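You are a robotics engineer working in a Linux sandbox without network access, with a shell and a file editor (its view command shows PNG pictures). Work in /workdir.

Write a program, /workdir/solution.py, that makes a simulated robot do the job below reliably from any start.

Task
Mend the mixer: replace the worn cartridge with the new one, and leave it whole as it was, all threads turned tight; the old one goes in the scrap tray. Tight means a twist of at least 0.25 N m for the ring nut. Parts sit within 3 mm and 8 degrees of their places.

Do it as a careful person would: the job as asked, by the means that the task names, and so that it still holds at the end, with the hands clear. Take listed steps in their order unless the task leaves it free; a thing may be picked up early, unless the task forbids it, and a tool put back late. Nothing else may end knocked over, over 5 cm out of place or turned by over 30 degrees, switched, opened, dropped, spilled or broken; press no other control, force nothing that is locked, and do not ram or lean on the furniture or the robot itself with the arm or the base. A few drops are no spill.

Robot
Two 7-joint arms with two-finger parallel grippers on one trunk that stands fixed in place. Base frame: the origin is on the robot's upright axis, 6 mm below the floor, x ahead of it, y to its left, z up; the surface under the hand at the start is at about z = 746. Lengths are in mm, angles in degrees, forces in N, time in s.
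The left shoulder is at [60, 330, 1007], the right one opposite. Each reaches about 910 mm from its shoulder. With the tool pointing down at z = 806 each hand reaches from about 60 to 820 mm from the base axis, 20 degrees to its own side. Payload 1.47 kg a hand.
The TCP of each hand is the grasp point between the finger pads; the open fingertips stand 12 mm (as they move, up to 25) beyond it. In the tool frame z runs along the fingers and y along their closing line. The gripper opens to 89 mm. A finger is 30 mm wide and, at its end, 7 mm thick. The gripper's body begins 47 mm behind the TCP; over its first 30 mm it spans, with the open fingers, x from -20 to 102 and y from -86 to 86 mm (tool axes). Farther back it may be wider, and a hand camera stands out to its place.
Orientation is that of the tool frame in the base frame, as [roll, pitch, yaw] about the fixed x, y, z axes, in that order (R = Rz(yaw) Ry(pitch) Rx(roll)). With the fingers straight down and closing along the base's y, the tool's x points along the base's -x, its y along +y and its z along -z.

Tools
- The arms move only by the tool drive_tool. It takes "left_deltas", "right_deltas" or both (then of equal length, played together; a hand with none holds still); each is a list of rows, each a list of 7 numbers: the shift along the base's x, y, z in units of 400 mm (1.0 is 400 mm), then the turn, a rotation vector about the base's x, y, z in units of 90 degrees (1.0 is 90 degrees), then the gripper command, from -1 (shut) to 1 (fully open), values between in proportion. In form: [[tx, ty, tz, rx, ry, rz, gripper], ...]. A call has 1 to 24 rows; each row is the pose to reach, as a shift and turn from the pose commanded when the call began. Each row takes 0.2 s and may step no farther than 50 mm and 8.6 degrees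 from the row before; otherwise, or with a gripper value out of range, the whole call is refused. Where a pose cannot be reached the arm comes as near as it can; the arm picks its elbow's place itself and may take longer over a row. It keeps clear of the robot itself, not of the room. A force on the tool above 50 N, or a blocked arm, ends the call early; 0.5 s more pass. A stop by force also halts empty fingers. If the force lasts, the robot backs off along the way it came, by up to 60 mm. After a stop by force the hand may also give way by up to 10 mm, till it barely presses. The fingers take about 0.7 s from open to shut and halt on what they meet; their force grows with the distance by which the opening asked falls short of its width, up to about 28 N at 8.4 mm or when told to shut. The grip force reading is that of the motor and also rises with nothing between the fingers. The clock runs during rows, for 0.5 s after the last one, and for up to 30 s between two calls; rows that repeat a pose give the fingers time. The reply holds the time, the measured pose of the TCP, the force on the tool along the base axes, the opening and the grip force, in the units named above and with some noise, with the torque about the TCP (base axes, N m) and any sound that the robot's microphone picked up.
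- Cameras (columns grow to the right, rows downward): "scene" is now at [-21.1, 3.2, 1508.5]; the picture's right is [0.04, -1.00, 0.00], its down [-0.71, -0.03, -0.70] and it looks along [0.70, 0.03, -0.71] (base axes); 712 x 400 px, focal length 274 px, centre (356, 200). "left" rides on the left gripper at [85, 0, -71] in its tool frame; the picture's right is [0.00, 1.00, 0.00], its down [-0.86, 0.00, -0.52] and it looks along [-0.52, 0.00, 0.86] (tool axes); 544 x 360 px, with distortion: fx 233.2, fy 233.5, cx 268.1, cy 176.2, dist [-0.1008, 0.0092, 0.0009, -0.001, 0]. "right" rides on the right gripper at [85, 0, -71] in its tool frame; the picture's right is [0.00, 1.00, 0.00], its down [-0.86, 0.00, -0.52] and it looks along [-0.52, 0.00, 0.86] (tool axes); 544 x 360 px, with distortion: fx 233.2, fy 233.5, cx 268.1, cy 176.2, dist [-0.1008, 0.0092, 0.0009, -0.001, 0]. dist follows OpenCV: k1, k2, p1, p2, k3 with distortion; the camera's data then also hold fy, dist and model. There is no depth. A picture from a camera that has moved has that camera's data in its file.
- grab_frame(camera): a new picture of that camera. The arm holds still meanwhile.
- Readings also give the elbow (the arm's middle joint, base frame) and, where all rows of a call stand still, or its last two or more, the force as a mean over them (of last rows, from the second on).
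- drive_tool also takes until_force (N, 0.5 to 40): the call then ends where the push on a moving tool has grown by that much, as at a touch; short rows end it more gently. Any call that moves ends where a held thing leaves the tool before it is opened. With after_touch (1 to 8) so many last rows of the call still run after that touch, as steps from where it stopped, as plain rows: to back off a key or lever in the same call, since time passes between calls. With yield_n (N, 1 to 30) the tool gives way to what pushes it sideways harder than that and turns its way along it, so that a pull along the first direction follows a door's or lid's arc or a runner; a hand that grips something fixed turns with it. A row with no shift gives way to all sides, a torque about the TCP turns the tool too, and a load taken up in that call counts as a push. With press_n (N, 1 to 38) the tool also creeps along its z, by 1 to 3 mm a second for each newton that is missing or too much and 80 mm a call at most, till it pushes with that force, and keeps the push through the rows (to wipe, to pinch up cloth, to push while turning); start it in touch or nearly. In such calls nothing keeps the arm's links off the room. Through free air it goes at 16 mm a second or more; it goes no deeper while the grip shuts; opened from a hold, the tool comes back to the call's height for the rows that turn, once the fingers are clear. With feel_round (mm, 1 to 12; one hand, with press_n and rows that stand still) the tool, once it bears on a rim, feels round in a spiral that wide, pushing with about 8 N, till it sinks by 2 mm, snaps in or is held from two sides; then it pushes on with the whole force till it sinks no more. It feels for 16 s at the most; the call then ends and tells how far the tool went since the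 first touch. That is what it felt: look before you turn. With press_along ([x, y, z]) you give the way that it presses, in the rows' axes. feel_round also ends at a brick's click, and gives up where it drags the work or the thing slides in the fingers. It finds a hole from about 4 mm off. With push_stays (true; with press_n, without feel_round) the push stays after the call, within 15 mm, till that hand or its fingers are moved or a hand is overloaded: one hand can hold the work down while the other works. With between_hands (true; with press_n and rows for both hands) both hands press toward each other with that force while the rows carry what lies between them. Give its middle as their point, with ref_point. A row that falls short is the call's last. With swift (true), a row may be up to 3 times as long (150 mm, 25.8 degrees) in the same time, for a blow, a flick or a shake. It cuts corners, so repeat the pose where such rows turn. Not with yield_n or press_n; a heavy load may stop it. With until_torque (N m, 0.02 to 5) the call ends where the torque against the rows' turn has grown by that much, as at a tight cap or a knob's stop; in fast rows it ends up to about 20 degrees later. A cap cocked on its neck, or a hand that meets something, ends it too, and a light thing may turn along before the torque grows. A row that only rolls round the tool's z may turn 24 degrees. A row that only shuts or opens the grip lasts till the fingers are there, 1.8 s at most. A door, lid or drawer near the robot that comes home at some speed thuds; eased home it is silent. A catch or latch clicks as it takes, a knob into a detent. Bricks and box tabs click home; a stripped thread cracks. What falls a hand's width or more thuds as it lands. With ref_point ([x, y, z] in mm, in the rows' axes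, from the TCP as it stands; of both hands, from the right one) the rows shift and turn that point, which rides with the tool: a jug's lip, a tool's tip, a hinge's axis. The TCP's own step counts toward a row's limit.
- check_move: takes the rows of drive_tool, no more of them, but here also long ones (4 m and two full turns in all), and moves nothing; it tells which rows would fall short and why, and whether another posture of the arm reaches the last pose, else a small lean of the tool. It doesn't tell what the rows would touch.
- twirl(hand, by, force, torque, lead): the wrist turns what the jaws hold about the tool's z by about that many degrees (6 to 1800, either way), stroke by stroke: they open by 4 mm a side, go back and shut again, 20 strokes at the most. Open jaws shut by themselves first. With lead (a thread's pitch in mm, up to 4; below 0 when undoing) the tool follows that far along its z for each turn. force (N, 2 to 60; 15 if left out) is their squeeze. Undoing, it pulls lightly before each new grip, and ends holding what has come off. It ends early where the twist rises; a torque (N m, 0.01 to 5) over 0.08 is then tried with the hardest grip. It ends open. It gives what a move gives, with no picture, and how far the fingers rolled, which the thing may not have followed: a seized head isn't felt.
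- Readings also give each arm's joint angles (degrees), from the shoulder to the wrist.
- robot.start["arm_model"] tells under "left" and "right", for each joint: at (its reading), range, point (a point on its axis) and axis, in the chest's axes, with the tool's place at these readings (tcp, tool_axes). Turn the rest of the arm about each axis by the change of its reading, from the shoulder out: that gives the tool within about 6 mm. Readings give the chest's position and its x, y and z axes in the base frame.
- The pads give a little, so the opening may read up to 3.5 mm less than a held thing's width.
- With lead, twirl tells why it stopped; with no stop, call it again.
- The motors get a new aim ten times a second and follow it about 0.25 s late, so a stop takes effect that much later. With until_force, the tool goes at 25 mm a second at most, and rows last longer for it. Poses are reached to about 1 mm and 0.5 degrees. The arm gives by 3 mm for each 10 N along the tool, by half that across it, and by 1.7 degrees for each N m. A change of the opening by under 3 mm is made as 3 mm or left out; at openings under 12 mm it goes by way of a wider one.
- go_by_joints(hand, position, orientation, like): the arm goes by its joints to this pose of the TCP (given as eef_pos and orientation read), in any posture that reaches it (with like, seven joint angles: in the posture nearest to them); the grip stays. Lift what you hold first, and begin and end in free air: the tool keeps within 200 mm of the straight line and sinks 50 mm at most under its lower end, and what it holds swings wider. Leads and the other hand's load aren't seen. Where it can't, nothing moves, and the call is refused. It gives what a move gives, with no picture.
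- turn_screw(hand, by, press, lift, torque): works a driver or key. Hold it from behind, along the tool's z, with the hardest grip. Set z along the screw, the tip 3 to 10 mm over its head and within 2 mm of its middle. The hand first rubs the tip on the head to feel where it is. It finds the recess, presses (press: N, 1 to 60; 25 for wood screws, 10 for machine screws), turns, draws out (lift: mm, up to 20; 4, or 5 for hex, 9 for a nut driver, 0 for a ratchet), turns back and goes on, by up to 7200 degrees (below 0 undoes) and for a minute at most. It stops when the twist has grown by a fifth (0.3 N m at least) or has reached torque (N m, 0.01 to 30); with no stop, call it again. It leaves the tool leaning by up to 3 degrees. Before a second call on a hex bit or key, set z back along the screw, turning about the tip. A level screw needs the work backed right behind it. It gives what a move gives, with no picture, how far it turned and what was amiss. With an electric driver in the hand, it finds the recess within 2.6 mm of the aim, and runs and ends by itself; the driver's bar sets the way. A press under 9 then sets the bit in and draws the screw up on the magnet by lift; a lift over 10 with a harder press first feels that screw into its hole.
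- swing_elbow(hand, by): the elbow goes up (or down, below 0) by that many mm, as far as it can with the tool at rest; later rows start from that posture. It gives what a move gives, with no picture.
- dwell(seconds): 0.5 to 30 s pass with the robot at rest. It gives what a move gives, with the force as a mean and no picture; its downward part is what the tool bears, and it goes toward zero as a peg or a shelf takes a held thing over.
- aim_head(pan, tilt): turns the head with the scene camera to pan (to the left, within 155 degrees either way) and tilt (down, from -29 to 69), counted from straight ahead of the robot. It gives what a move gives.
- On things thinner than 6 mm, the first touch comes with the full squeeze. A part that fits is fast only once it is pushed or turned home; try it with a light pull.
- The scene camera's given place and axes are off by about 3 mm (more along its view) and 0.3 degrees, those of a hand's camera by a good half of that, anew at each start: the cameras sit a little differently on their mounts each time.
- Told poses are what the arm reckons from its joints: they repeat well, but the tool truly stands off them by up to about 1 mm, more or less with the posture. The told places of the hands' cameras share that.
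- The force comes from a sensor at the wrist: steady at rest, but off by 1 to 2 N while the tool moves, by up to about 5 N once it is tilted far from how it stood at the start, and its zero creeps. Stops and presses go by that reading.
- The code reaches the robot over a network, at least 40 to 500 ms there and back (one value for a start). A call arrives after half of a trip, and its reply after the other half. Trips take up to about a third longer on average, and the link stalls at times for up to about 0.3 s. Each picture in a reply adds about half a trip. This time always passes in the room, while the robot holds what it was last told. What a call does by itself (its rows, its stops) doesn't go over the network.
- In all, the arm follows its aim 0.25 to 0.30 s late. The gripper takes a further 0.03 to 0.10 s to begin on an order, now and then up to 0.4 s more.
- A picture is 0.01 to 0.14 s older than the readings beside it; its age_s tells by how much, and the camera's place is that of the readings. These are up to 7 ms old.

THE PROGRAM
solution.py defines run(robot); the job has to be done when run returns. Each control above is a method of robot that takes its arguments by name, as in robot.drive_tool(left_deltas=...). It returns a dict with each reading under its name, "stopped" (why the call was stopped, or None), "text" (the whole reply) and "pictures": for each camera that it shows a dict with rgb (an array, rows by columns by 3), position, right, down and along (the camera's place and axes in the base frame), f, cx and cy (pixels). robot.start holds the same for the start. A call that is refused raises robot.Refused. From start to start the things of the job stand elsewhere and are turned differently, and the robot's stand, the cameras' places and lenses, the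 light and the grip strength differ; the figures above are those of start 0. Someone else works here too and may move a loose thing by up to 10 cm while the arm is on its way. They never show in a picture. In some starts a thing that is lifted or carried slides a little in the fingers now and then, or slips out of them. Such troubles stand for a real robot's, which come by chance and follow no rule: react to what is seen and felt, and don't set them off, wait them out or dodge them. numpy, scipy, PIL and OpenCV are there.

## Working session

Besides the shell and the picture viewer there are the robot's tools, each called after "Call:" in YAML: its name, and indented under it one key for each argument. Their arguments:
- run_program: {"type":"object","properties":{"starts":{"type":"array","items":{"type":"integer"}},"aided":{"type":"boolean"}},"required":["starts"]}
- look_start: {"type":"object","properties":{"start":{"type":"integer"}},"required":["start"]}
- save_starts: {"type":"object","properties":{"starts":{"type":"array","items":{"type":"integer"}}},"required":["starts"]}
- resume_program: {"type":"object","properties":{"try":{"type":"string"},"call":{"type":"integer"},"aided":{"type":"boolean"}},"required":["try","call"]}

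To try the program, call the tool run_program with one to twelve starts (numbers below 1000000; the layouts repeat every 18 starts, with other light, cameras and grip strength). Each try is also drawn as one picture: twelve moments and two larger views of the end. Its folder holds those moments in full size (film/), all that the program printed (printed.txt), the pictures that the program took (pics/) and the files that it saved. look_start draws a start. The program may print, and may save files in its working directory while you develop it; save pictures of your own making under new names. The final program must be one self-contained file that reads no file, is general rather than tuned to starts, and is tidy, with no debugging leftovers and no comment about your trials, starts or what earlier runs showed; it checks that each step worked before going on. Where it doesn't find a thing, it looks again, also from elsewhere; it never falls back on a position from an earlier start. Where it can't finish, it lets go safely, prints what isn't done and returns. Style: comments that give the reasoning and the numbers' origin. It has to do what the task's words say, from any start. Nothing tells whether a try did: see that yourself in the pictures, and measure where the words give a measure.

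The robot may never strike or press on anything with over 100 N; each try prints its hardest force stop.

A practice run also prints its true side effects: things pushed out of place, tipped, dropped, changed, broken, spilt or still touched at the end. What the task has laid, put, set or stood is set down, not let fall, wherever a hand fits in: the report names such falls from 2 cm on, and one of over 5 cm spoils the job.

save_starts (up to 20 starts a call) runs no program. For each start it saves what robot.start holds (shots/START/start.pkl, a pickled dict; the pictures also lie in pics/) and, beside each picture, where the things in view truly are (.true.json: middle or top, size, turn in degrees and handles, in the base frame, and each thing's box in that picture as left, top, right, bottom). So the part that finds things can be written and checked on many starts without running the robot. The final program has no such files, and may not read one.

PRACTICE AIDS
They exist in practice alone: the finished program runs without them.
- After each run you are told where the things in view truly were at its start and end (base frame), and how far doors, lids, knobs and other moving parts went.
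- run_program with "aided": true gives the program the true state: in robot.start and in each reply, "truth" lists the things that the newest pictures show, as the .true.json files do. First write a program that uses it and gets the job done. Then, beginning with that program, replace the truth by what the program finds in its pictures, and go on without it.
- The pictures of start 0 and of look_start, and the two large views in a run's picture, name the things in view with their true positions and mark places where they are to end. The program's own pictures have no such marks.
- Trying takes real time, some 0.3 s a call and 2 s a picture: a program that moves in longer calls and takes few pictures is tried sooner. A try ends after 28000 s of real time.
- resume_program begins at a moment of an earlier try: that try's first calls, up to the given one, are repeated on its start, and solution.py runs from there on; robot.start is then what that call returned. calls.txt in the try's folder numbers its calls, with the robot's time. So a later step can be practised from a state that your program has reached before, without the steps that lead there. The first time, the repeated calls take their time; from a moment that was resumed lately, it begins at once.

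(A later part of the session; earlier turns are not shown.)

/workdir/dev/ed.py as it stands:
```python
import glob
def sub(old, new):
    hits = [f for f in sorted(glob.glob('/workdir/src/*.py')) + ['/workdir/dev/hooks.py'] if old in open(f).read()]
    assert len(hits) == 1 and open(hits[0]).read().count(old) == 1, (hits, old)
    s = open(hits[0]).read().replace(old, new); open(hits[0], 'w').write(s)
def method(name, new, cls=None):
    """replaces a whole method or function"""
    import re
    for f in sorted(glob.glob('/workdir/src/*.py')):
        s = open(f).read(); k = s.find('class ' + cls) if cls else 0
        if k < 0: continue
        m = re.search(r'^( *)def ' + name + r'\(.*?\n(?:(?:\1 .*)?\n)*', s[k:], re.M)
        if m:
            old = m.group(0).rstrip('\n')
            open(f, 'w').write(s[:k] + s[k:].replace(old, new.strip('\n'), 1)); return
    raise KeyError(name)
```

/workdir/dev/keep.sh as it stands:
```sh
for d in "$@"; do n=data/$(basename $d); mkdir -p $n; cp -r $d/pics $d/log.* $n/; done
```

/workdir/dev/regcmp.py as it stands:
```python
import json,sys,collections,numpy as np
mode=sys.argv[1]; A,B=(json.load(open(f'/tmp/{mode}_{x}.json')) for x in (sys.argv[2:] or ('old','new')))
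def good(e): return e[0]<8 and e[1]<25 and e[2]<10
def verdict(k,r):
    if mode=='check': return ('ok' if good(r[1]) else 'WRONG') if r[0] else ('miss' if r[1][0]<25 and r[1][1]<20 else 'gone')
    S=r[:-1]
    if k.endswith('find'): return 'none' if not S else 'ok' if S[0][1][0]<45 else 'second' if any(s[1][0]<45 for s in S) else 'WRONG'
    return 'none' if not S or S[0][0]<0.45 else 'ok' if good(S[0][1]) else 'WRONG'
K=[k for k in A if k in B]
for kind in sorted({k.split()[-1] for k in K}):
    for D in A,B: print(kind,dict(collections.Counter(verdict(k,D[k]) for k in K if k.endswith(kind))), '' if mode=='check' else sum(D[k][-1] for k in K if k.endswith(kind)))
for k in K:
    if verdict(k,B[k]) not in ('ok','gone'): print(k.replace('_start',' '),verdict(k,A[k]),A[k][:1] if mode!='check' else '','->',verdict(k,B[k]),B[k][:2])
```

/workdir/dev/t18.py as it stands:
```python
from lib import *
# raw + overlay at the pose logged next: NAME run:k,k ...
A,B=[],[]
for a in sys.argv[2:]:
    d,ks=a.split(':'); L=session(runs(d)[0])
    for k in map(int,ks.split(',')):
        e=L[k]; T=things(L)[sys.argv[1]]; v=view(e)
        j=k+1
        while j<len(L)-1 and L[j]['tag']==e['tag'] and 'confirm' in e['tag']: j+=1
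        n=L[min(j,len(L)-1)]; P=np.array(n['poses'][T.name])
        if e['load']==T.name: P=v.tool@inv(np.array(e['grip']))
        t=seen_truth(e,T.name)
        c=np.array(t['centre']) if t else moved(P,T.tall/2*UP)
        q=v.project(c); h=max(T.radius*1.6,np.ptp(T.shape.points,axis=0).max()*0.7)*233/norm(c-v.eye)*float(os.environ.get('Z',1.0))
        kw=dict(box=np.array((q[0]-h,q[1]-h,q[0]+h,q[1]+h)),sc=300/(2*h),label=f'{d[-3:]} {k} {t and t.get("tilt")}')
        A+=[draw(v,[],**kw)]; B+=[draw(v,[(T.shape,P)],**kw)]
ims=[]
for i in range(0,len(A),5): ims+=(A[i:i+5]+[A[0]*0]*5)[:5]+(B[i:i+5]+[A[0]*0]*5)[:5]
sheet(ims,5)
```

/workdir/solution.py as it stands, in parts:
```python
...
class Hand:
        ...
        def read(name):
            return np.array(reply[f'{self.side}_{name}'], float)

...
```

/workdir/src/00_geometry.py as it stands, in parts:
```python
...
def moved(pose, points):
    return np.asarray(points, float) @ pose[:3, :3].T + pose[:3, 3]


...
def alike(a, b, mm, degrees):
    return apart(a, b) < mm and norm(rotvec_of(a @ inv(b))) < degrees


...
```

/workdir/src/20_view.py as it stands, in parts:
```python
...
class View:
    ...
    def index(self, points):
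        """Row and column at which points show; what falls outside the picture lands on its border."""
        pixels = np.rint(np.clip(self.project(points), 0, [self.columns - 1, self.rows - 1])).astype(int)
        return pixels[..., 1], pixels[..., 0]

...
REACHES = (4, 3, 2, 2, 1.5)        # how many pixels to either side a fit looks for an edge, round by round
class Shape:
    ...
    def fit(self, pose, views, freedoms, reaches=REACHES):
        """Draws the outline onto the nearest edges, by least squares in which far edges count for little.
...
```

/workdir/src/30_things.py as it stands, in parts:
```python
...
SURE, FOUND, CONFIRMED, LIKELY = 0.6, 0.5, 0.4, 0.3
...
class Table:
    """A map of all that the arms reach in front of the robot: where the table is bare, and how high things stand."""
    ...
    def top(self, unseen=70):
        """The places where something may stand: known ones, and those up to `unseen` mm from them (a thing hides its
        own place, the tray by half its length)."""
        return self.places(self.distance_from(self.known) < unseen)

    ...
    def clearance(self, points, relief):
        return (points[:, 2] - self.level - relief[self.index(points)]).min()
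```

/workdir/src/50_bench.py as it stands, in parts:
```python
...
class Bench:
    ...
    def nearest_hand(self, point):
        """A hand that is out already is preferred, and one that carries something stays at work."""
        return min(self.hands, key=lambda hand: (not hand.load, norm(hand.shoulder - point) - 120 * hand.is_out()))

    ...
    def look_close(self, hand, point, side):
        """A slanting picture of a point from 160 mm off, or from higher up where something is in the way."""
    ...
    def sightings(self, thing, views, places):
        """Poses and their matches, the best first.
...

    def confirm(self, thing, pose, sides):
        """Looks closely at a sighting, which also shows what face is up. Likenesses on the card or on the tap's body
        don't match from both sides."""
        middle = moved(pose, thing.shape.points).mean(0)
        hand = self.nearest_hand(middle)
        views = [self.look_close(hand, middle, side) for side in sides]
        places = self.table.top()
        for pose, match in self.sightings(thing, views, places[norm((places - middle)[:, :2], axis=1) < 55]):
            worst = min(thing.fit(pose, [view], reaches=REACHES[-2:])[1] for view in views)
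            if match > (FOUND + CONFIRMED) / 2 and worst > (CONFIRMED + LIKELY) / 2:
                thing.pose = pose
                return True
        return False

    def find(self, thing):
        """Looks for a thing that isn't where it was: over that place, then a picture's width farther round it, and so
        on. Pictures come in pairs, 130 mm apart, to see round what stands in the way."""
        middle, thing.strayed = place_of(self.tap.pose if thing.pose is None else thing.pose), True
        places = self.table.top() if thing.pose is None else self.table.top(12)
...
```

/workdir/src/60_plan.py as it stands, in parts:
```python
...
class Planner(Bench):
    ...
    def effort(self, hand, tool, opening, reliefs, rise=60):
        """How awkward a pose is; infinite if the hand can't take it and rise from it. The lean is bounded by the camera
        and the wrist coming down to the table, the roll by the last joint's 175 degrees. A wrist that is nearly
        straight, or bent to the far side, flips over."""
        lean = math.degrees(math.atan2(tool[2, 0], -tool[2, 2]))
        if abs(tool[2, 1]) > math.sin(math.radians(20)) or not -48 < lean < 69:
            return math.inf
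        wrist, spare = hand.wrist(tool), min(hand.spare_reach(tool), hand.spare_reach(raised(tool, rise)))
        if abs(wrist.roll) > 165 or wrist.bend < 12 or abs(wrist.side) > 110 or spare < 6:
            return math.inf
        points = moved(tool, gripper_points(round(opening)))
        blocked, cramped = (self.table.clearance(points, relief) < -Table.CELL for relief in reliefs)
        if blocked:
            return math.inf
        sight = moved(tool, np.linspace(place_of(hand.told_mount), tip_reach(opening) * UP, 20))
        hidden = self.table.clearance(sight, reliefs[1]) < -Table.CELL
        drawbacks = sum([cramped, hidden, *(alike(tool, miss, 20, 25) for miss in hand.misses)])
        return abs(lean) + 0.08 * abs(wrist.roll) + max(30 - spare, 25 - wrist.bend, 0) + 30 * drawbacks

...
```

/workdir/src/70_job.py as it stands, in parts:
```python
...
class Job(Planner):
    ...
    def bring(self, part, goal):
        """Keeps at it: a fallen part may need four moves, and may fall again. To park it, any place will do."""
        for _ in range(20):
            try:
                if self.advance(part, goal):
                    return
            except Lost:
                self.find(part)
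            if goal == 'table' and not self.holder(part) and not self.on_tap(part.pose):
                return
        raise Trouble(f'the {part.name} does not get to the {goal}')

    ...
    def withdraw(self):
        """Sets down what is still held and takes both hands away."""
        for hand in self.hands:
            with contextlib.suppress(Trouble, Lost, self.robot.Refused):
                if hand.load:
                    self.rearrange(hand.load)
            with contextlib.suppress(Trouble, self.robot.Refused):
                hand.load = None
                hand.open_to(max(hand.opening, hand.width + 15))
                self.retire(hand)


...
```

```bash
cd /workdir; python3 - <<'E'
import sys; sys.path.insert(0,'dev')
from ed import *
method('confirm','''
    def confirm(self, thing, pose, sides):
        """Looks closely at a sighting, which also shows what face is up. Likenesses on the tap's body don't match from
        both sides; those on the card are out of reach, or off the known table, where no doubt may be left."""
        middle = moved(pose, thing.shape.points).mean(0)
        hand, places = self.nearest_hand(middle), self.table.top()
        try:
            views = [self.look_close(hand, middle, side) for side in sides]
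        except Trouble:
            return False
        for pose, match in self.sightings(thing, views, places[norm((places - middle)[:, :2], axis=1) < 55]):
            worst = min(thing.fit(pose, [view], reaches=REACHES[-2:])[1] for view in views)
            on_table = self.table.known[self.table.index(moved(pose, thing.shape.points))].mean() > 0.5
            if match > ((FOUND + CONFIRMED) / 2 if on_table else SURE) and worst > (CONFIRMED + LIKELY) / 2:
                thing.pose = pose
                return True
        return False
''')
sub('''        blocked, cramped = (self.table.clearance(points, relief) < -Table.CELL for relief in reliefs)
        if blocked:
            return math.inf
''','''        blocked, cramped = (self.table.clearance(points, relief) < -Table.CELL for relief in reliefs)
        misses = sum(alike(tool, miss, 20, 25) for miss in hand.misses)
        if blocked or misses > 2:
            return math.inf
''')
sub('''        drawbacks = sum([cramped, hidden, *(alike(tool, miss, 20, 25) for miss in hand.misses)])
''','''        drawbacks = sum([cramped, hidden, misses])
''')
sub('''"""How awkward a pose is; infinite if the hand can't take it and rise from it. The lean is bounded by the camera
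        and the wrist coming down to the table, the roll by the last joint's 175 degrees. A wrist that is nearly
        straight, or bent to the far side, flips over."""''','''"""How awkward a pose is; infinite if the hand can't take it and rise from it, or has failed there three times.
        The lean is bounded by the camera and the wrist coming down to the table, the roll by the last joint's 175
        degrees. A wrist that is nearly straight, or bent to the far side, flips over."""''')
sub('''        for _ in range(20):
            try:
                if self.advance''','''        for hand in self.hands:
            hand.misses.clear()
        for _ in range(20):
            try:
                if self.advance''')
E
grep -n "false\|0.54" data/044*/log.txt | head; ls data | grep 044
```

```text
data/044_start220/log.txt:49: 238 c104 p21      regard dome m0.54 d[0.3 0.1 0. ] rot[ 0.  0. -0.] ERR [-0.7  2.5  0.3] yaw -90.0 truetilt 90 
data/044_start220/log.txt:72: 321 c143 p28    sightings dome 0.65:616,25,771:t179 0.54:617,25,771:t179 0.48:621,21,736:t5 0.43:620,27,736:t0 (4s cpu)
data/044_start220/log.txt:117: 501 c223 p50      sightings dome 0.77:690,38,740:t0 0.77:690,38,740:t0 0.55:690,39,770:t174 0.54:690,39,770:t174 0.49:638,105,767:t91 (4s cpu)
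data/044_start220/log.txt:265:1197 c503 p150      sightings dome 0.80:690,38,740:t0 0.79:690,38,740:t0 0.55:691,38,768:t175 0.54:690,38,769:t174 0.50:812,114,761:t89 (5s cpu)
data/044_start220/log.txt:274:1234 c519 p156      sightings dome 0.80:690,39,739:t0 0.80:690,39,739:t0 0.60:679,103,761:t90 0.54:662,50,761:t89 0.41:689,38,771:t180 (6s cpu)
data/044_start220/log.txt:349:1596 c664 p208      sightings dome 0.76:690,39,740:t0 0.76:690,39,740:t0 0.55:690,38,769:t175 0.54:690,38,769:t175 0.41:743,80,761:t89 
data/044_start220/log.txt:376:1715 c714 p226      sightings dome 0.81:690,39,739:t0 0.81:690,39,739:t0 0.54:661,49,761:t89 0.41:689,39,771:t180 0.41:689,39,771:t180 (5s cpu)
data/044_start220/log.txt:390:1798 c745 p238      sightings dome 0.77:690,39,739:t0 0.74:690,39,736:t0 0.54:661,49,761:t89 0.46:680,102,761:t89 0.44:689,38,771:t180 (5s cpu)
data/044_start220/log.txt:393:1826 c754 p242      sightings dome 0.78:690,39,739:t0 0.78:690,39,739:t0 0.54:824,116,763:t93 0.46:689,38,771:t180 0.46:689,38,771:t180 (4s cpu)
data/044_start220/log.txt:460:2070 c877 p264    sightings lever 0.70:543,-101,736:t0 0.69:543,-101,736:t0 0.48:542,-101,760:t179 0.47:816,67,756:t89 0.45:542,-101,760:t180 (30s cpu)
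044_start220
044_start222
044_start223
044_start224
044_start227
044_start229
044_start230
044_start231
```

```bash
cd /workdir; sed -n 1,4p data/044_start220/log.txt | cut -c1-170; sed -n 104,135p data/044_start220/log.txt | cut -c1-190
```

```text
  71 c 25 p 8   measure_tap 0.9932783778315702 [716.9  88.4 736.9] h177.4 t0.0 true [717.0, 88.0, 832.0] (10s cpu)
  71 c 25 p 8  survey  (11s cpu)
  71 c 25 p 8  sightings scrap tray 0.75:583,-160,732:t0 0.75:583,-160,732:t0 0.74:583,-160,732:t0 0.74:583,-160,732:t0 0.74:583,-160,732:t0 (10s cpu)
  71 c 25 p 8  sightings new cartridge 0.64:658,-18,736:t0 0.64:658,-18,736:t0 0.64:658,-18,736:t0 0.64:658,-18,736:t0 0.64:658,-18,736:t0 (19s cpu)
 426 c192 p38       said: heard: thud | stopped in row 14 (left hand): the held thing left the tool; the commanded pose is now the measured one
 426 c192 p38    slide_on dome RAISED Lost()
 426 c192 p38   advance dome RAISED Lost()
 433 c197 p40    sightings dome 0.80:690,39,740:t0 0.80:690,39,740:t0 0.46:688,39,771:t180 0.46:689,39,771:t180 0.46:628,104,761:t89 (4s cpu)
 450 c202 p42     sightings dome 0.71:690,38,739:t0 0.70:690,38,740:t0 0.50:661,48,759:t87 
 450 c202 p42    confirm dome True 
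 450 c202 p42   find dome None m0.71 [690.3  38.9 740. ] h177.5 t0.0 ERR [ 0.3  0.9 -0.9] yaw -75.5 truetilt 0 (6s cpu)
 450 c202 p42    plan dome left cost 93 side 80 lean 0 -> [716.9  88.4 815.7] h177.4 t0.0 
 461 c206 p43     check dome True m0.66 [690.5  39.8 740. ] h177.5 t0.0 ERR [ 0.5  1.8 -0.9] yaw -75.5 truetilt 0 
 465 c208 p43     sink True 
 473 c214 p46      sightings dome 0.83:690,39,739:t0 0.83:690,39,739:t0 0.53:662,55,761:t89 0.44:695,70,761:t89 (5s cpu)
 492 c219 p48       sightings dome 0.48:662,58,760:t86 0.46:693,40,737:t3 
 492 c219 p48      confirm dome False 
 501 c223 p50      sightings dome 0.77:690,38,740:t0 0.77:690,38,740:t0 0.55:690,39,770:t174 0.54:690,39,770:t174 0.49:638,105,767:t91 (4s cpu)
 517 c228 p52       sightings dome 0.65:689,38,741:t0 0.64:689,38,741:t0 
 517 c228 p52      confirm dome True 
 517 c228 p52     find dome None m0.65 [689.9  38.4 741.7] h177.5 t0.0 ERR [-0.1  0.4  0.8] yaw -75.5 truetilt 0 (13s cpu)
 517 c228 p52    pick_up dome False (13s cpu)
 517 c228 p52   advance dome False (13s cpu)
 517 c228 p52    plan dome left cost 123 side 80 lean 0 -> [716.9  88.4 815.7] h177.4 t0.0 
 526 c231 p53     check dome True m0.93 [690.2  38.9 741.7] h177.5 t0.0 ERR [0.2 0.9 0.8] yaw -75.5 truetilt 0 
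 529 c233 p53     sink True 
 538 c239 p56      sightings dome 0.81:690,39,739:t0 0.80:690,39,739:t0 0.60:661,46,760:t88 0.40:689,39,771:t180 0.40:689,39,771:t180 (5s cpu)
 557 c244 p58       sightings dome 0.53:690,39,741:t0 
 557 c244 p58      confirm dome True 
 557 c244 p58     find dome None m0.53 [690.5  39.1 741.1] h177.5 t0.0 ERR [0.5 1.1 0.2] yaw -75.5 truetilt 0 (7s cpu)
 557 c244 p58    pick_up dome False (7s cpu)
 557 c244 p58   advance dome False (7s cpu)
 557 c244 p58    plan dome left cost 153 side 80 lean 0 -> [716.9  88.4 815.7] h177.4 t0.0 
 567 c248 p59     check dome True m0.85 [690.3  39.1 741.1] h177.5 t0.0 ERR [0.3 1.1 0.2] yaw -75.5 truetilt 0 
 571 c250 p59     sink True 
 579 c256 p62      sightings dome 0.86:690,39,739:t0 0.85:690,39,739:t0 0.50:662,60,761:t89 0.47:674,103,761:t89 0.42:689,39,771:t180 (6s cpu)
```

```bash
cd /workdir; cat dev/cfg.py; cat dev/build.sh; awk 'length>120' src/*.py; sh dev/build.sh dev/drops.py dev/cfg.py; python3 -c "import ast;ast.parse(open('solution.py').read())"; cat dev/brief.py
```

```text
DROPS={'lever':list('vnh'),'dome':list('vn')}
cd /workdir
if [ "$1" = final ]; then cat src/*.py > solution.py; else cat src/*.py dev/hooks.py $@ > solution.py; fi
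python3 -m py_compile solution.py && mkdir -p old/builds && cat src/*.py > old/builds/$(date +%d_%H%M%S).py; wc -l solution.py
1755 solution.py
"""brief.py run-prefix... : the unusual lines of the logs"""
import sys, glob, re, os
MAX = int(os.environ.get('N', 25))
for pre in sys.argv[1:]:
  for d in sorted(glob.glob(f'/workdir/runs/{pre}*')):
    if not os.path.exists(d + '/log.txt'): continue
    if not os.path.exists('/workdir/data/' + os.path.basename(d)): os.system(f'cd /workdir; sh dev/keep.sh {d}')
    L = open(d + '/log.txt').read().split('\n')
    print('==', os.path.basename(d), L[-2] if len(L) > 1 else '')
    out = []
    for l in L:
        m = re.search(r' m(\d\.\d\d)', l)
        e = re.search(r'ERR \[([^\]]*)\] yaw (\S+) truetilt (\d+)', l)
        big = e and 'tray' not in l and (max(abs(float(x)) for x in e.group(1).split()) > 4.5 or ('lever' in l or 'regard new' in l) and int(e.group(3)) < 20 and abs(float(e.group(2))) > 5)
        if re.search(r'DROPPED|hand_over|push_out|Traceback|Error|ELBOW|blocked|crack|short|its limit|strain .* False n\d+ gone [^23]', l) or big or (m and 0 < float(m.group(1)) < 0.45) or \
           (' False' in l and not re.search(r'sink False $|advance|pick_up|strain', l)) or (' find ' in l) or (' rise ' in l and (abs(float(l.split()[-5])) > 1.3 or float(l.split()[-1]) > 0.8 * float(l.split()[-3]))):
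            l = re.sub(r' +', ' ', l)
            l = re.sub(r'^ ?\d+ |\(\d+s cpu\)|None | cartridge|stopped in row \d+ \(\w+ hand\):|\(the readings.*|the commanded pose.*', '', l).replace('truetilt', 'tt')
            l = re.sub(r'(?<![m\d.])(-?\d+)\.\d?(?!\d)', lambda x: str(round(float(x.group(0)))), l)
            if 'check' in l and 'False' in l: l = l.split(' m0')[0] + ' ' + ''.join(re.findall(r'ERR \[[^\]]*\]', l))
            out.append(l[:130])
    print('\n'.join(out if len(out) <= MAX else out[:MAX - 4] + [f'... {len(out) - MAX} more'] + out[-4:]))
```

Call:
run_program:
  starts: [220,222,223,224,227,229,230,231]
  aided: true

```text
start 220: the program ran to its end; ended at 1366 s after 469 calls; force stops 0; side effects: none; picture: runs/045_start220/film.png
truly, at the start (base frame, mm): new cartridge middle [657.0, -19.0, 770.0], turned -110.0 degrees; dome cover middle [717.0, 88.0, 832.0], turned -92.0 degrees; tap lever middle [688.0, 90.0, 864.0], turned -92.0 degrees; scrap top [584.0, -162.0, 739.0], turned 55.0 degrees; scrap tray middle [584.0, -162.0, 748.0], turned 55.0 degrees
truly, at the end (base frame, mm): new cartridge middle [659.0, -24.0, 770.0], turned -102.0 degrees; dome cover middle [717.0, 88.0, 832.0], turned -39.0 degrees; tap lever middle [688.0, 90.0, 864.0], turned -92.0 degrees; scrap top [584.0, -162.0, 739.0], turned 55.0 degrees
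Stopped: the worn cartridge is not to be found. Not done: making sure that the worn cartridge is still in the tray.

start 222: the program ran to its end; ended at 1132 s after 385 calls; force stops 0; side effects: none; picture: runs/045_start222/film.png
truly, at the start (base frame, mm): new cartridge middle [765.0, 81.0, 765.0], turned 43.0 degrees; dome cover middle [690.0, 224.0, 828.0], turned -91.0 degrees; tap lever middle [661.0, 225.0, 860.0], turned -91.0 degrees; scrap top [531.0, 154.0, 734.0], turned 50.0 degrees; scrap tray middle [531.0, 154.0, 743.0], turned 50.0 degrees
truly, at the end (base frame, mm): new cartridge middle [765.0, 81.0, 765.0], turned 43.0 degrees; dome cover middle [690.0, 224.0, 828.0], turned 76.0 degrees; tap lever middle [661.0, 225.0, 860.0], turned -91.0 degrees; scrap top [531.0, 154.0, 734.0], turned 50.0 degrees; scrap tray middle [531.0, 154.0, 743.0], turned 50.0 degrees
Stopped: the worn cartridge is not to be found. Not done: making sure that the worn cartridge is still in the tray.

start 223: the program ran to its end; ended at 4282 s after 1133 calls; force stops 0; side effects: none; picture: runs/045_start223/film.png
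truly, at the start (base frame, mm): new cartridge middle [541.0, 259.0, 769.0], turned 147.0 degrees; dome cover middle [669.0, 238.0, 831.0], turned -87.0 degrees; tap lever middle [639.0, 237.0, 864.0], turned -87.0 degrees; scrap top [510.0, 54.0, 737.0], turned -13.0 degrees; scrap tray middle [510.0, 54.0, 747.0], turned -13.0 degrees
truly, at the end (base frame, mm): new cartridge middle [543.0, 256.0, 770.0], turned 148.0 degrees; dome cover middle [669.0, 238.0, 831.0], turned 166.0 degrees; tap lever middle [497.0, 69.0, 758.0], turned 18.0 degrees; worn cartridge middle [668.0, 238.0, 829.0], turned -87.0 degrees; scrap top [500.0, 15.0, 737.0], turned -20.0 degrees
Stopped: the lever does not get to the tap. Not done: lever to the tap.

start 224: the program ran to its end; ended at 667 s after 255 calls; force stops 0; side effects: mx dome is still touched; picture: runs/045_start224/film.png
truly, at the start (base frame, mm): new cartridge middle [714.0, -126.0, 770.0], turned 112.0 degrees; dome cover middle [669.0, 180.0, 831.0], turned -87.0 degrees; tap lever middle [641.0, 178.0, 862.0], turned -87.0 degrees; scrap top [685.0, 32.0, 740.0], turned -103.0 degrees
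truly, at the end (base frame, mm): new cartridge middle [714.0, -126.0, 770.0], turned 112.0 degrees; hot stop ring middle [669.0, 180.0, 837.0], turned -87.0 degrees; ring nut middle [669.0, 180.0, 827.0], turned -87.0 degrees; dome cover middle [186.0, -30.0, 746.0], turned 73.0 degrees; tap lever middle [642.0, 328.0, 750.0], turned -87.0 degrees; worn cartridge middle [668.0, 180.0, 828.0], turned -87.0 degrees; scrap top [685.0, 32.0, 740.0], turned -103.0 degrees
Stopped: the dome is not to be found. Not done: dome to the tap; lever to the tap.

start 227: the program ran to its end; ended at 1334 s after 458 calls; force stops 0; side effects: none; picture: runs/045_start227/film.png
truly, at the start (base frame, mm): new cartridge middle [576.0, 206.0, 768.0], turned 123.0 degrees; dome cover middle [703.0, 304.0, 834.0], turned -84.0 degrees; tap lever middle [673.0, 300.0, 867.0], turned -84.0 degrees; scrap top [546.0, 56.0, 735.0], turned -102.0 degrees; scrap tray middle [546.0, 56.0, 745.0], turned -102.0 degrees
truly, at the end (base frame, mm): new cartridge middle [578.0, 207.0, 768.0], turned 123.0 degrees; dome cover middle [703.0, 304.0, 834.0], turned 1.0 degrees; tap lever middle [673.0, 300.0, 867.0], turned -84.0 degrees; scrap top [542.0, 53.0, 735.0], turned -102.0 degrees
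Stopped: the worn cartridge is not to be found. Not done: making sure that the worn cartridge is still in the tray.

start 229: the program ran to its end; ended at 1598 s after 494 calls; force stops 4, the hardest at 68 N; side effects: none; picture: runs/045_start229/film.png
truly, at the start (base frame, mm): new cartridge middle [793.0, 91.0, 777.0], turned 104.0 degrees; dome cover middle [706.0, 196.0, 841.0], turned -86.0 degrees; tap lever middle [676.0, 194.0, 875.0], turned -86.0 degrees; scrap top [624.0, 30.0, 745.0], turned 108.0 degrees; scrap tray middle [624.0, 30.0, 754.0], turned 108.0 degrees
truly, at the end (base frame, mm): new cartridge middle [793.0, 91.0, 777.0], turned 104.0 degrees; dome cover middle [706.0, 196.0, 841.0], turned -64.0 degrees; tap lever middle [676.0, 195.0, 876.0], turned -87.0 degrees; scrap top [627.0, 17.0, 745.0], turned 107.0 degrees
Stopped: the lever is not to be found. Not done: lever to the tap.

start 230: the program ran to its end; ended at 586 s after 219 calls; force stops 0; side effects: mx dome on the floor; picture: runs/045_start230/film.png
truly, at the start (base frame, mm): new cartridge middle [652.0, -27.0, 766.0], turned 163.0 degrees; dome cover middle [719.0, 103.0, 826.0], turned -83.0 degrees; tap lever middle [691.0, 100.0, 857.0], turned -83.0 degrees; scrap top [889.0, -162.0, 735.0], turned -110.0 degrees
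truly, at the end (base frame, mm): new cartridge middle [652.0, -27.0, 766.0], turned 163.0 degrees; hot stop ring middle [719.0, 103.0, 832.0], turned -83.0 degrees; ring nut middle [719.0, 103.0, 822.0], turned -83.0 degrees; tap lever middle [645.0, 242.0, 745.0], turned -82.0 degrees; worn cartridge middle [718.0, 103.0, 824.0], turned -83.0 degrees; scrap top [889.0, -162.0, 735.0], turned -110.0 degrees
Stopped: no hand can get at the dome. Not done: dome to the tap; lever to the tap.

start 231: the program ran to its end; ended at 605 s after 243 calls; force stops 0; side effects: none; picture: runs/045_start231/film.png
truly, at the start (base frame, mm): new cartridge middle [540.0, 200.0, 777.0], turned -164.0 degrees; dome cover middle [686.0, 278.0, 840.0], turned -84.0 degrees; tap lever middle [657.0, 275.0, 873.0], turned -84.0 degrees; scrap top [602.0, -56.0, 745.0], turned -59.0 degrees; scrap tray middle [602.0, -56.0, 755.0], turned -59.0 degrees
truly, at the end (base frame, mm): new cartridge middle [540.0, 200.0, 777.0], turned -164.0 degrees; ring nut middle [686.0, 278.0, 835.0], turned -84.0 degrees; dome cover middle [471.0, 400.0, 759.0], turned 81.0 degrees; tap lever middle [608.0, 426.0, 756.0], turned -84.0 degrees; scrap top [602.0, -56.0, 745.0], turned -59.0 degrees
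Stopped: it found no way there; nothing moved. Not done: dome to the tap; lever to the tap.
```

```bash
cd /workdir; cat /tmp/bash_jobs.1000/5e938110f301/stdout | tail -30; cat /tmp/bash_jobs.1000/5e938110f301/stderr | tail; tail -n 3 /tmp/old.log; tail -n 3 /tmp/new.log; cd dev; python3 regcmp.py find | cut -c1-200;  python3 regcmp.py survey | cut -c1-200
```

```text
tail: option used in invalid context -- 3
done check 937
done find 241
done survey 72
done check 937
done find 241
done survey 72
confirm {'ok': 103} 293
confirm {'ok': 103} 280
find {'WRONG': 4, 'ok': 130, 'second': 2, 'none': 2} 1972
find {'WRONG': 5, 'ok': 132, 'second': 1} 2106
029 156 9 lever find WRONG [[0.51, [378.6, 90.0, 92.2]]] -> WRONG [[0.51, [378.6, 90.0, 92.3]], [0.43, [635.4, 0.0, 79.7]]]
030 156 37 dome find WRONG [[0.55, [294.6, 0.0, 0.0]]] -> WRONG [[0.53, [232.2, 0.0, 0.0]], 5]
030 158 68 lever find ok [[0.64, [2.1, 3.0, 0.0]]] -> second [[0.65, [431.0, 87.0, 0.0]], [0.64, [2.1, 3.0, 0.0]]]
044 224 21 dome find second [[0.45, [171.2, 0.0, 0.0]]] -> WRONG [[0.65, [381.8, 1.9, 0.0]], 5]
044 224 41 dome find WRONG [[0.49, [433.5, 0.0, 0.0]]] -> WRONG [[0.47, [456.3, 0.0, 0.0]], [0.41, [437.9, 90.0, 0.0]]]
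044 227 43 lever find none [35] -> WRONG [[0.5, [184.6, 90.0, 0.0]], [0.44, [532.1, 0.0, 0.0]]]
survey {'ok': 71, 'WRONG': 1} 1424
survey {'ok': 70, 'WRONG': 2} 1722
034 207 0 new cartridge survey ok [[0.76, [2.8, 0.0, 2.3]]] -> WRONG [[0.73, [3.5, 0.0, 92.2]], 26]
040 211 0 new cartridge survey ok [[0.6, [3.1, 0.0, 2.2]]] -> WRONG [[0.57, [4.1, 0.0, 15.5]], 21]
```

```bash
cd /workdir; N=4 python3 dev/brief.py 045 >/dev/null; tail -n 32 data/045_start231/log.txt | cut -c1-200; tail -n 14 runs/045_start231/log.joints
```

```text
 422 c177 p38    sightings dome 0.47:653,262,767:t89 (6s cpu)
 441 c182 p40     sightings dome 0.50:638,231,767:t89 
 441 c182 p40    confirm dome False 
 452 c187 p42    sightings dome 0.53:652,262,767:t89 (5s cpu)
 470 c192 p44     sightings dome  
 470 c192 p44    confirm dome False 
 479 c196 p46    sightings dome 0.50:742,266,767:t89 (5s cpu)
 498 c201 p48     sightings dome 0.51:705,296,767:t89 
 498 c201 p48    confirm dome False 
 507 c205 p50    sightings dome 0.43:638,218,767:t89 
 524 c210 p52     sightings dome 0.48:636,238,767:t89 
 524 c210 p52    confirm dome False 
 533 c214 p54    sightings dome 0.68:850,84,741:t0 0.47:689,271,767:t89 0.43:698,239,782:t180 (6s cpu)
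 550 c219 p56     sightings dome 0.54:849,83,741:t0 
 550 c219 p56    confirm dome True 
 550 c219 p56   find dome None m0.54 [849.4  83.8 741.9] h-158.2 t0.0 ERR [-0.6  0.8  0.5] yaw -150.2 truetilt 0 (33s cpu)
 550 c219 p56    plan dome None 
 550 c219 p56     plan dome left cost 114 side 160 lean 40 -> [505.   99.  741.9] h-144.1 t0.0 
 556 c222 p57      check dome True m0.87 [849.9  83.7 741.9] h-158.2 t0.0 ERR [-0.1  0.7  0.5] yaw -150.2 truetilt 0 
 561 c224 p57      sink False 
 561 c225 p58      check dome True m0.89 [849.8  83.4 741.9] h-158.2 t0.0 ERR [-0.2  0.4  0.5] yaw -150.2 truetilt 0 
 565 c228 p58      grasp dome True dw 0.6 F 27.8 
 565 c228 p58     pick_up dome True 
 580 c232 p58     set_down dome RAISED Refused('it found no way there; nothing moved')
 580 c232 p58    rearrange dome RAISED Refused('it found no way there; nothing moved')
 580 c232 p58   advance dome RAISED Refused('it found no way there; nothing moved')
 580 c232 p58  bring dome RAISED Refused('it found no way there; nothing moved')
 582 c234 p58   plan dome left cost 67 side 160 lean 40 -> [505.   99.  741.9] h-144.1 t0.0 
 597 c238 p58   set_down dome RAISED Refused('it found no way there; nothing moved')
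 597 c238 p58  rearrange dome RAISED Refused('it found no way there; nothing moved')
 599 c239 p58    said: heard: thud
 605 c241 p58  END cpu 136
228 left 842.0 83.0 771.0 40 | 43.0 79.0 -44.0 56.0 44.0 22.0 9.0 | 36.0 22.0 50.0 31.0
229 left 497.0 98.0 867.0 40 | 122.0 50.0 -79.0 140.0 47.0 16.0 27.0 | 73.0 32.0 114.0 323.0
230 left 498.0 97.0 796.0 40 | 109.0 50.0 -62.0 138.0 52.0 4.0 27.0 | 87.0 30.0 130.0 321.0
231 left 346.0 371.0 1033.0 4 | 138.0 47.0 -156.0 141.0 18.0 79.0 -26.0 | 1.0 75.0 -6.0 317.0
232 left 330.0 400.0 1050.0 0 | 134.0 43.0 -158.0 137.0 15.0 85.0 -32.0 | 0.0 83.0 -15.0 294.0
233 right 330.0 -400.0 1049.0 0 | 18.0 -44.0 -22.0 137.0 -15.0 85.0 3.0 | 0.0 82.0 -15.0 295.0
234 right 331.0 -400.0 1050.0 0 | 18.0 -44.0 -22.0 137.0 -15.0 85.0 3.0 | 0.0 83.0 -14.0 294.0
235 left 498.0 97.0 864.0 40 | 122.0 57.0 -80.0 138.0 58.0 21.0 20.0 | 73.0 32.0 114.0 322.0
236 left 497.0 97.0 797.0 40 | 113.0 57.0 -65.0 136.0 66.0 10.0 17.0 | 87.0 30.0 130.0 321.0
237 left 347.0 370.0 1033.0 4 | 136.0 47.0 -154.0 141.0 19.0 80.0 -26.0 | 1.0 75.0 -5.0 317.0
238 left 330.0 400.0 1050.0 0 | 135.0 44.0 -159.0 137.0 14.0 85.0 -31.0 | 0.0 82.0 -14.0 295.0
239 left 330.0 400.0 1050.0 0 | 135.0 44.0 -159.0 137.0 14.0 85.0 -31.0 | 0.0 82.0 -15.0 295.0
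240 left 330.0 400.0 1050.0 0 | 134.0 44.0 -159.0 137.0 14.0 85.0 -31.0 | 0.0 82.0 -14.0 295.0
241 left 330.0 400.0 1050.0 0 | -4.0 -40.0 -8.0 137.0 -5.0 83.0 -9.0 | -0.0 82.0 -15.0 295.0
```

```bash
cd /workdir; grep -n DROPPED data/045_start223/log.txt | cut -c1-150; n=$(grep -n DROPPED data/045_start223/log.txt | tail -1 | cut -d: -f1); sed -n "$n,+50p" data/045_start223/log.txt | sed 's/  */ /g' | cut -c1-170
```

```text
35: 183 c 79 p14    DROPPED v dome [476.2 278.3 820.6] h109.0 t58.2
70: 318 c144 p26    DROPPED n dome [502.7 208.3 892.2] h-177.4 t0.8
113: 446 c222 p40    DROPPED v lever [519.8 280.6 815.1] h90.8 t46.3
147: 601 c283 p52    DROPPED n lever [399.6 186.  852.9] h-179.7 t3.0
182: 757 c344 p64    DROPPED h lever [669.  236.7 888.8] h-177.4 t0.3
 757 c344 p64 DROPPED h lever [669. 236.7 888.8] h-177.4 t0.3
 757 c344 p64 advance lever RAISED Lost()
 763 c349 p66 sightings lever 0.52:496,67,753:t89 0.45:500,59,760:t180 0.41:497,67,733:t0 (42s cpu)
 808 c355 p68 sightings lever 0.53:490,99,736:t0 (5s cpu)
 808 c355 p68 confirm lever True (5s cpu)
 808 c355 p68 find lever None m0.53 [490.1 99.5 736.1] h-72.5 t0.0 ERR [ 2.7 2.3 -7.7] yaw 5.5 truetilt 16 (48s cpu)
 808 c355 p68 plan lever None 
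 808 c355 p68 plan lever None 
 808 c355 p68 plan lever None 
 808 c355 p68 plan lever left cost 26 side 30 lean 0 -> [400. 186. 733.6] h-177.2 t0.0 
 808 c355 p68 plan lever left cost 28 side 20 lean 0 -> [400. 186. 733.6] h-177.2 t0.0 
 808 c355 p68 plan lever left cost 30 side -170 lean 0 -> [400. 186. 733.6] h-177.2 t0.0 
 808 c355 p68 plan lever left cost 31 side 160 lean 0 -> [400. 186. 733.6] h-177.2 t0.0 
 808 c355 p68 plan lever left cost 28 side 160 lean 0 -> [400. 186. 733.6] h-177.2 t0.0 
 808 c355 p68 plan lever left cost 26 side 160 lean 0 -> [400. 186. 733.6] h-177.2 t0.0 
 808 c355 p68 plan lever left cost 24 side 160 lean 0 -> [400. 186. 733.6] h-177.2 t0.0 
 808 c355 p68 plan lever left cost 21 side 160 lean 0 -> [400. 186. 733.6] h-177.2 t0.0 
 808 c355 p68 plan lever left cost 19 side 160 lean 0 -> [400. 186. 733.6] h-177.2 t0.0 
 808 c355 p68 plan lever left cost 19 side 150 lean 0 -> [400. 186. 733.6] h-177.2 t0.0 
 808 c355 p68 plan lever left cost 21 side 150 lean 0 -> [400. 186. 733.6] h-177.2 t0.0 
 808 c355 p68 plan lever left cost 23 side 150 lean 0 -> [400. 186. 733.6] h-177.2 t0.0 
 808 c355 p68 plan lever None 
 829 c358 p68 sink False 
 842 c366 p70 sightings lever 0.86:488,95,738:t13 0.50:493,101,757:t180 0.45:468,95,753:t89 (35s cpu)
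 885 c371 p72 sightings lever 0.59:487,96,737:t10 0.45:490,100,760:t180 (7s cpu)
 885 c371 p72 confirm lever True (7s cpu)
 885 c371 p72 find lever None m0.59 [487.6 96.4 737.5] h-72.8 t10.9 ERR [ 1.8 1.2 -3.9] yaw 5.2 truetilt 16 (41s cpu)
 885 c371 p72 push_out lever None (44s cpu)
 885 c371 p72 rearrange lever None (47s cpu)
 885 c371 p72 advance lever False (47s cpu)
 885 c371 p72 plan lever None 
 885 c371 p72 plan lever right cost 266 side 60 lean 62 -> [394. 186. 733.6] h62.8 t0.0 
 902 c374 p73 check lever True m0.68 [489. 96.7 737.5] h-75.1 t10.9 ERR [ 2.3 1.1 -3.9] yaw 2.9 truetilt 16 
 906 c376 p73 sink True 
 914 c382 p76 sightings lever 0.65:492,99,733:t0 0.50:695,219,753:t89 0.46:491,100,762:t180 (20s cpu)
 947 c387 p78 sightings lever 0.66:488,95,737:t12 (7s cpu)
 947 c387 p78 confirm lever True (7s cpu)
 947 c387 p78 find lever None m0.66 [488.3 95.5 737.8] h-74.8 t12.6 ERR [ 0.4 0.9 -2.2] yaw 3.2 truetilt 16 (27s cpu)
 947 c387 p78 pick_up lever False (27s cpu)
 947 c387 p78 rearrange lever None (27s cpu)
 947 c387 p78 advance lever False (27s cpu)
 947 c387 p78 plan lever None 
 947 c387 p78 plan lever right cost 297 side 60 lean 62 -> [394. 186. 733.6] h62.8 t0.0 
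 962 c391 p79 check lever True m0.71 [489.3 95. 737.8] h-74.8 t12.6 ERR [ 1.3 0.4 -2.2] yaw 3.2 truetilt 16 
 967 c393 p79 sink True 
 974 c399 p82 sightings lever 0.67:492,99,733:t0 0.47:491,99,762:t180 0.41:517,71,753:t89 (20s cpu)
1007 c404 p84 sightings lever (6s cpu)
1007 c404 p84 confirm lever False (6s cpu)
1021 c408 p86 sightings lever 0.82:489,94,739:t12 0.46:696,219,753:t89 0.46:492,99,764:t180 (17s cpu)
1049 c413 p88 sightings lever 0.66:489,94,736:t10 0.45:490,99,759:t180 (6s cpu)
1049 c413 p88 confirm lever False (6s cpu)
```

```bash
cd /workdir; grep -n DROPPED data/045_start229/log.txt | cut -c1-150; n=$(grep -n "slide_on lever" data/045_start229/log.txt | tail -2 | head -1| cut -d: -f1); grep -n "said" data/045_start229/log.txt | tail -8 | cut -c1-200; tail -n 75 data/045_start229/log.txt | head -48 | sed 's/  */ /g' | cut -c1-170
```

```text
35: 198 c 81 p14    DROPPED v dome [520.5 250.4 828.4] h111.2 t61.8
69: 342 c145 p26    DROPPED n dome [705.7 194.5 902.4] h-176.3 t1.0
129: 557 c249 p47    DROPPED v lever [519.5 280.2 824.2] h106.1 t51.8
164: 724 c314 p59    DROPPED n lever [579.2 148.9 903. ] h-179.6 t5.1
189: 842 c354 p69    DROPPED h lever [705.9 194.8 899.4] h-176.4 t0.1
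8: 124 c 37 p 8        said: heard: pop
20: 159 c 57 p10        said: heard: pop
115: 527 c230 p44         said: heard: snap
163: 722 c313 p59      said: heard: thud
238:1230 c418 p93          said: stopped in row 12 (left hand): the force on the tool passed its limit at 50 N (the readings are from after the stop); the commanded pose is now the measured one
244:1321 c435 p99          said: stopped in row 18 (left hand): the force on the tool passed its limit at 68 N (the readings are from after the stop); the commanded pose is now the measured one
245:1351 c443 p100          said: stopped in row 20 (left hand): the force on the tool passed its limit at 62 N (the readings are from after the stop); the commanded pose is now the measured one
246:1360 c445 p100          said: stopped in row 20 (left hand): the force on the tool passed its limit at 64 N (the readings are from after the stop); the commanded pose is now the measured one
 922 c367 p75 sightings lever 0.41:659,199,740:t0 (40s cpu)
 966 c372 p77 sightings lever 0.52:617,179,760:t88 (10s cpu)
 966 c372 p77 confirm lever True (10s cpu)
 966 c372 p77 find lever None m0.52 [617.9 179.6 760.8] h-1.6 t88.3 ERR [ -25.6 0.4 -118.4] yaw 174.4 truetilt 21 (120s cpu)
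 966 c372 p77 plan lever None 
 966 c372 p77 plan lever None 
 966 c372 p77 plan lever None 
 966 c372 p77 plan lever None 
 966 c372 p77 plan lever left cost 33 side 68 lean -90 -> [451. 120. 761.5] h-1.6 t88.3 
 966 c372 p77 plan lever None 
 966 c372 p77 plan lever left cost 26 side 49 lean -90 -> [466. 135. 761.5] h28.4 t88.3 
 966 c372 p77 plan lever None 
 966 c372 p77 plan lever left cost 24 side 68 lean -90 -> [502. 102. 761.5] h58.4 t88.3 
 966 c372 p77 plan lever None 
 966 c372 p77 plan lever left cost 25 side 90 lean -90 -> [502. 102. 761.5] h88.4 t88.3 
 966 c372 p77 plan lever None 
 966 c372 p77 plan lever left cost 30 side 90 lean -90 -> [496. 108. 761.5] h118.4 t88.3 
 966 c372 p77 plan lever None 
 966 c372 p77 plan lever left cost 37 side 68 lean -90 -> [496. 108. 761.5] h148.4 t88.3 
 966 c372 p77 plan lever None 
 966 c372 p77 plan lever left cost 41 side 49 lean -90 -> [487. 117. 761.5] h178.4 t88.3 
 966 c372 p77 plan lever None 
 966 c372 p77 plan lever left cost 44 side 49 lean -90 -> [481. 123. 761.5] h-151.6 t88.3 
 966 c372 p77 plan lever None 
 966 c372 p77 plan lever left cost 48 side 49 lean -90 -> [487. 117. 761.5] h-121.6 t88.3 
 966 c372 p77 plan lever None 
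 966 c372 p77 plan lever left cost 46 side 90 lean -90 -> [475. 123. 761.5] h-91.6 t88.3 
 966 c372 p77 plan lever None 
 966 c372 p77 plan lever left cost 42 side 90 lean -90 -> [445. 153. 761.5] h-61.6 t88.3 
 966 c372 p77 plan lever None 
 966 c372 p77 plan lever left cost 38 side 90 lean -90 -> [448. 153. 761.5] h-31.6 t88.3 
 966 c372 p77 plan lever None 
 992 c375 p77 sink False 
1010 c384 p79 sightings lever 0.44:819,285,761:t89 (36s cpu)
1053 c389 p81 sightings lever 0.40:866,268,761:t89 (9s cpu)
1053 c389 p81 confirm lever False (9s cpu)
1070 c393 p83 sightings lever 0.43:727,174,761:t89 0.41:833,293,765:t180 (20s cpu)
1111 c400 p85 sightings lever (10s cpu)
1111 c400 p85 confirm lever False (10s cpu)
1132 c404 p87 sightings lever (7s cpu)
1132 c404 p87 confirm lever False (7s cpu)
1147 c408 p89 sightings lever 0.67:737,141,761:t89 (22s cpu)
1183 c413 p91 sightings lever (7s cpu)
1183 c413 p91 confirm lever False (7s cpu)
1197 c417 p93 sightings lever 0.60:718,251,761:t89 0.41:735,132,765:t179 (29s cpu)
1230 c418 p93 said: stopped in row 12 (left hand): the force on the tool passed its limit at 50 N (the readings are from after the stop); the commanded pose is now the me
1248 c424 p95 sightings lever (6s cpu)
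1248 c424 p95 confirm lever False (6s cpu)
```

```bash
cd /workdir; sed -n 189,197p data/045_start229/log.txt | sed 's/  */ /g' | cut -c1-170; cd dev; python3 t18.py lever 045_start229:70,71,76,77
```

```text
 842 c354 p69 DROPPED h lever [705.9 194.8 899.4] h-176.4 t0.1
 842 c354 p69 advance lever RAISED Lost()
 850 c359 p71 sightings lever (40s cpu)
 886 c363 p73 sightings lever (30s cpu)
 922 c367 p75 sightings lever 0.41:659,199,740:t0 (40s cpu)
 966 c372 p77 sightings lever 0.52:617,179,760:t88 (10s cpu)
 966 c372 p77 confirm lever True (10s cpu)
 966 c372 p77 find lever None m0.52 [617.9 179.6 760.8] h-1.6 t88.3 ERR [ -25.6 0.4 -118.4] yaw 174.4 truetilt 21 (120s cpu)
 966 c372 p77 plan lever None 
```

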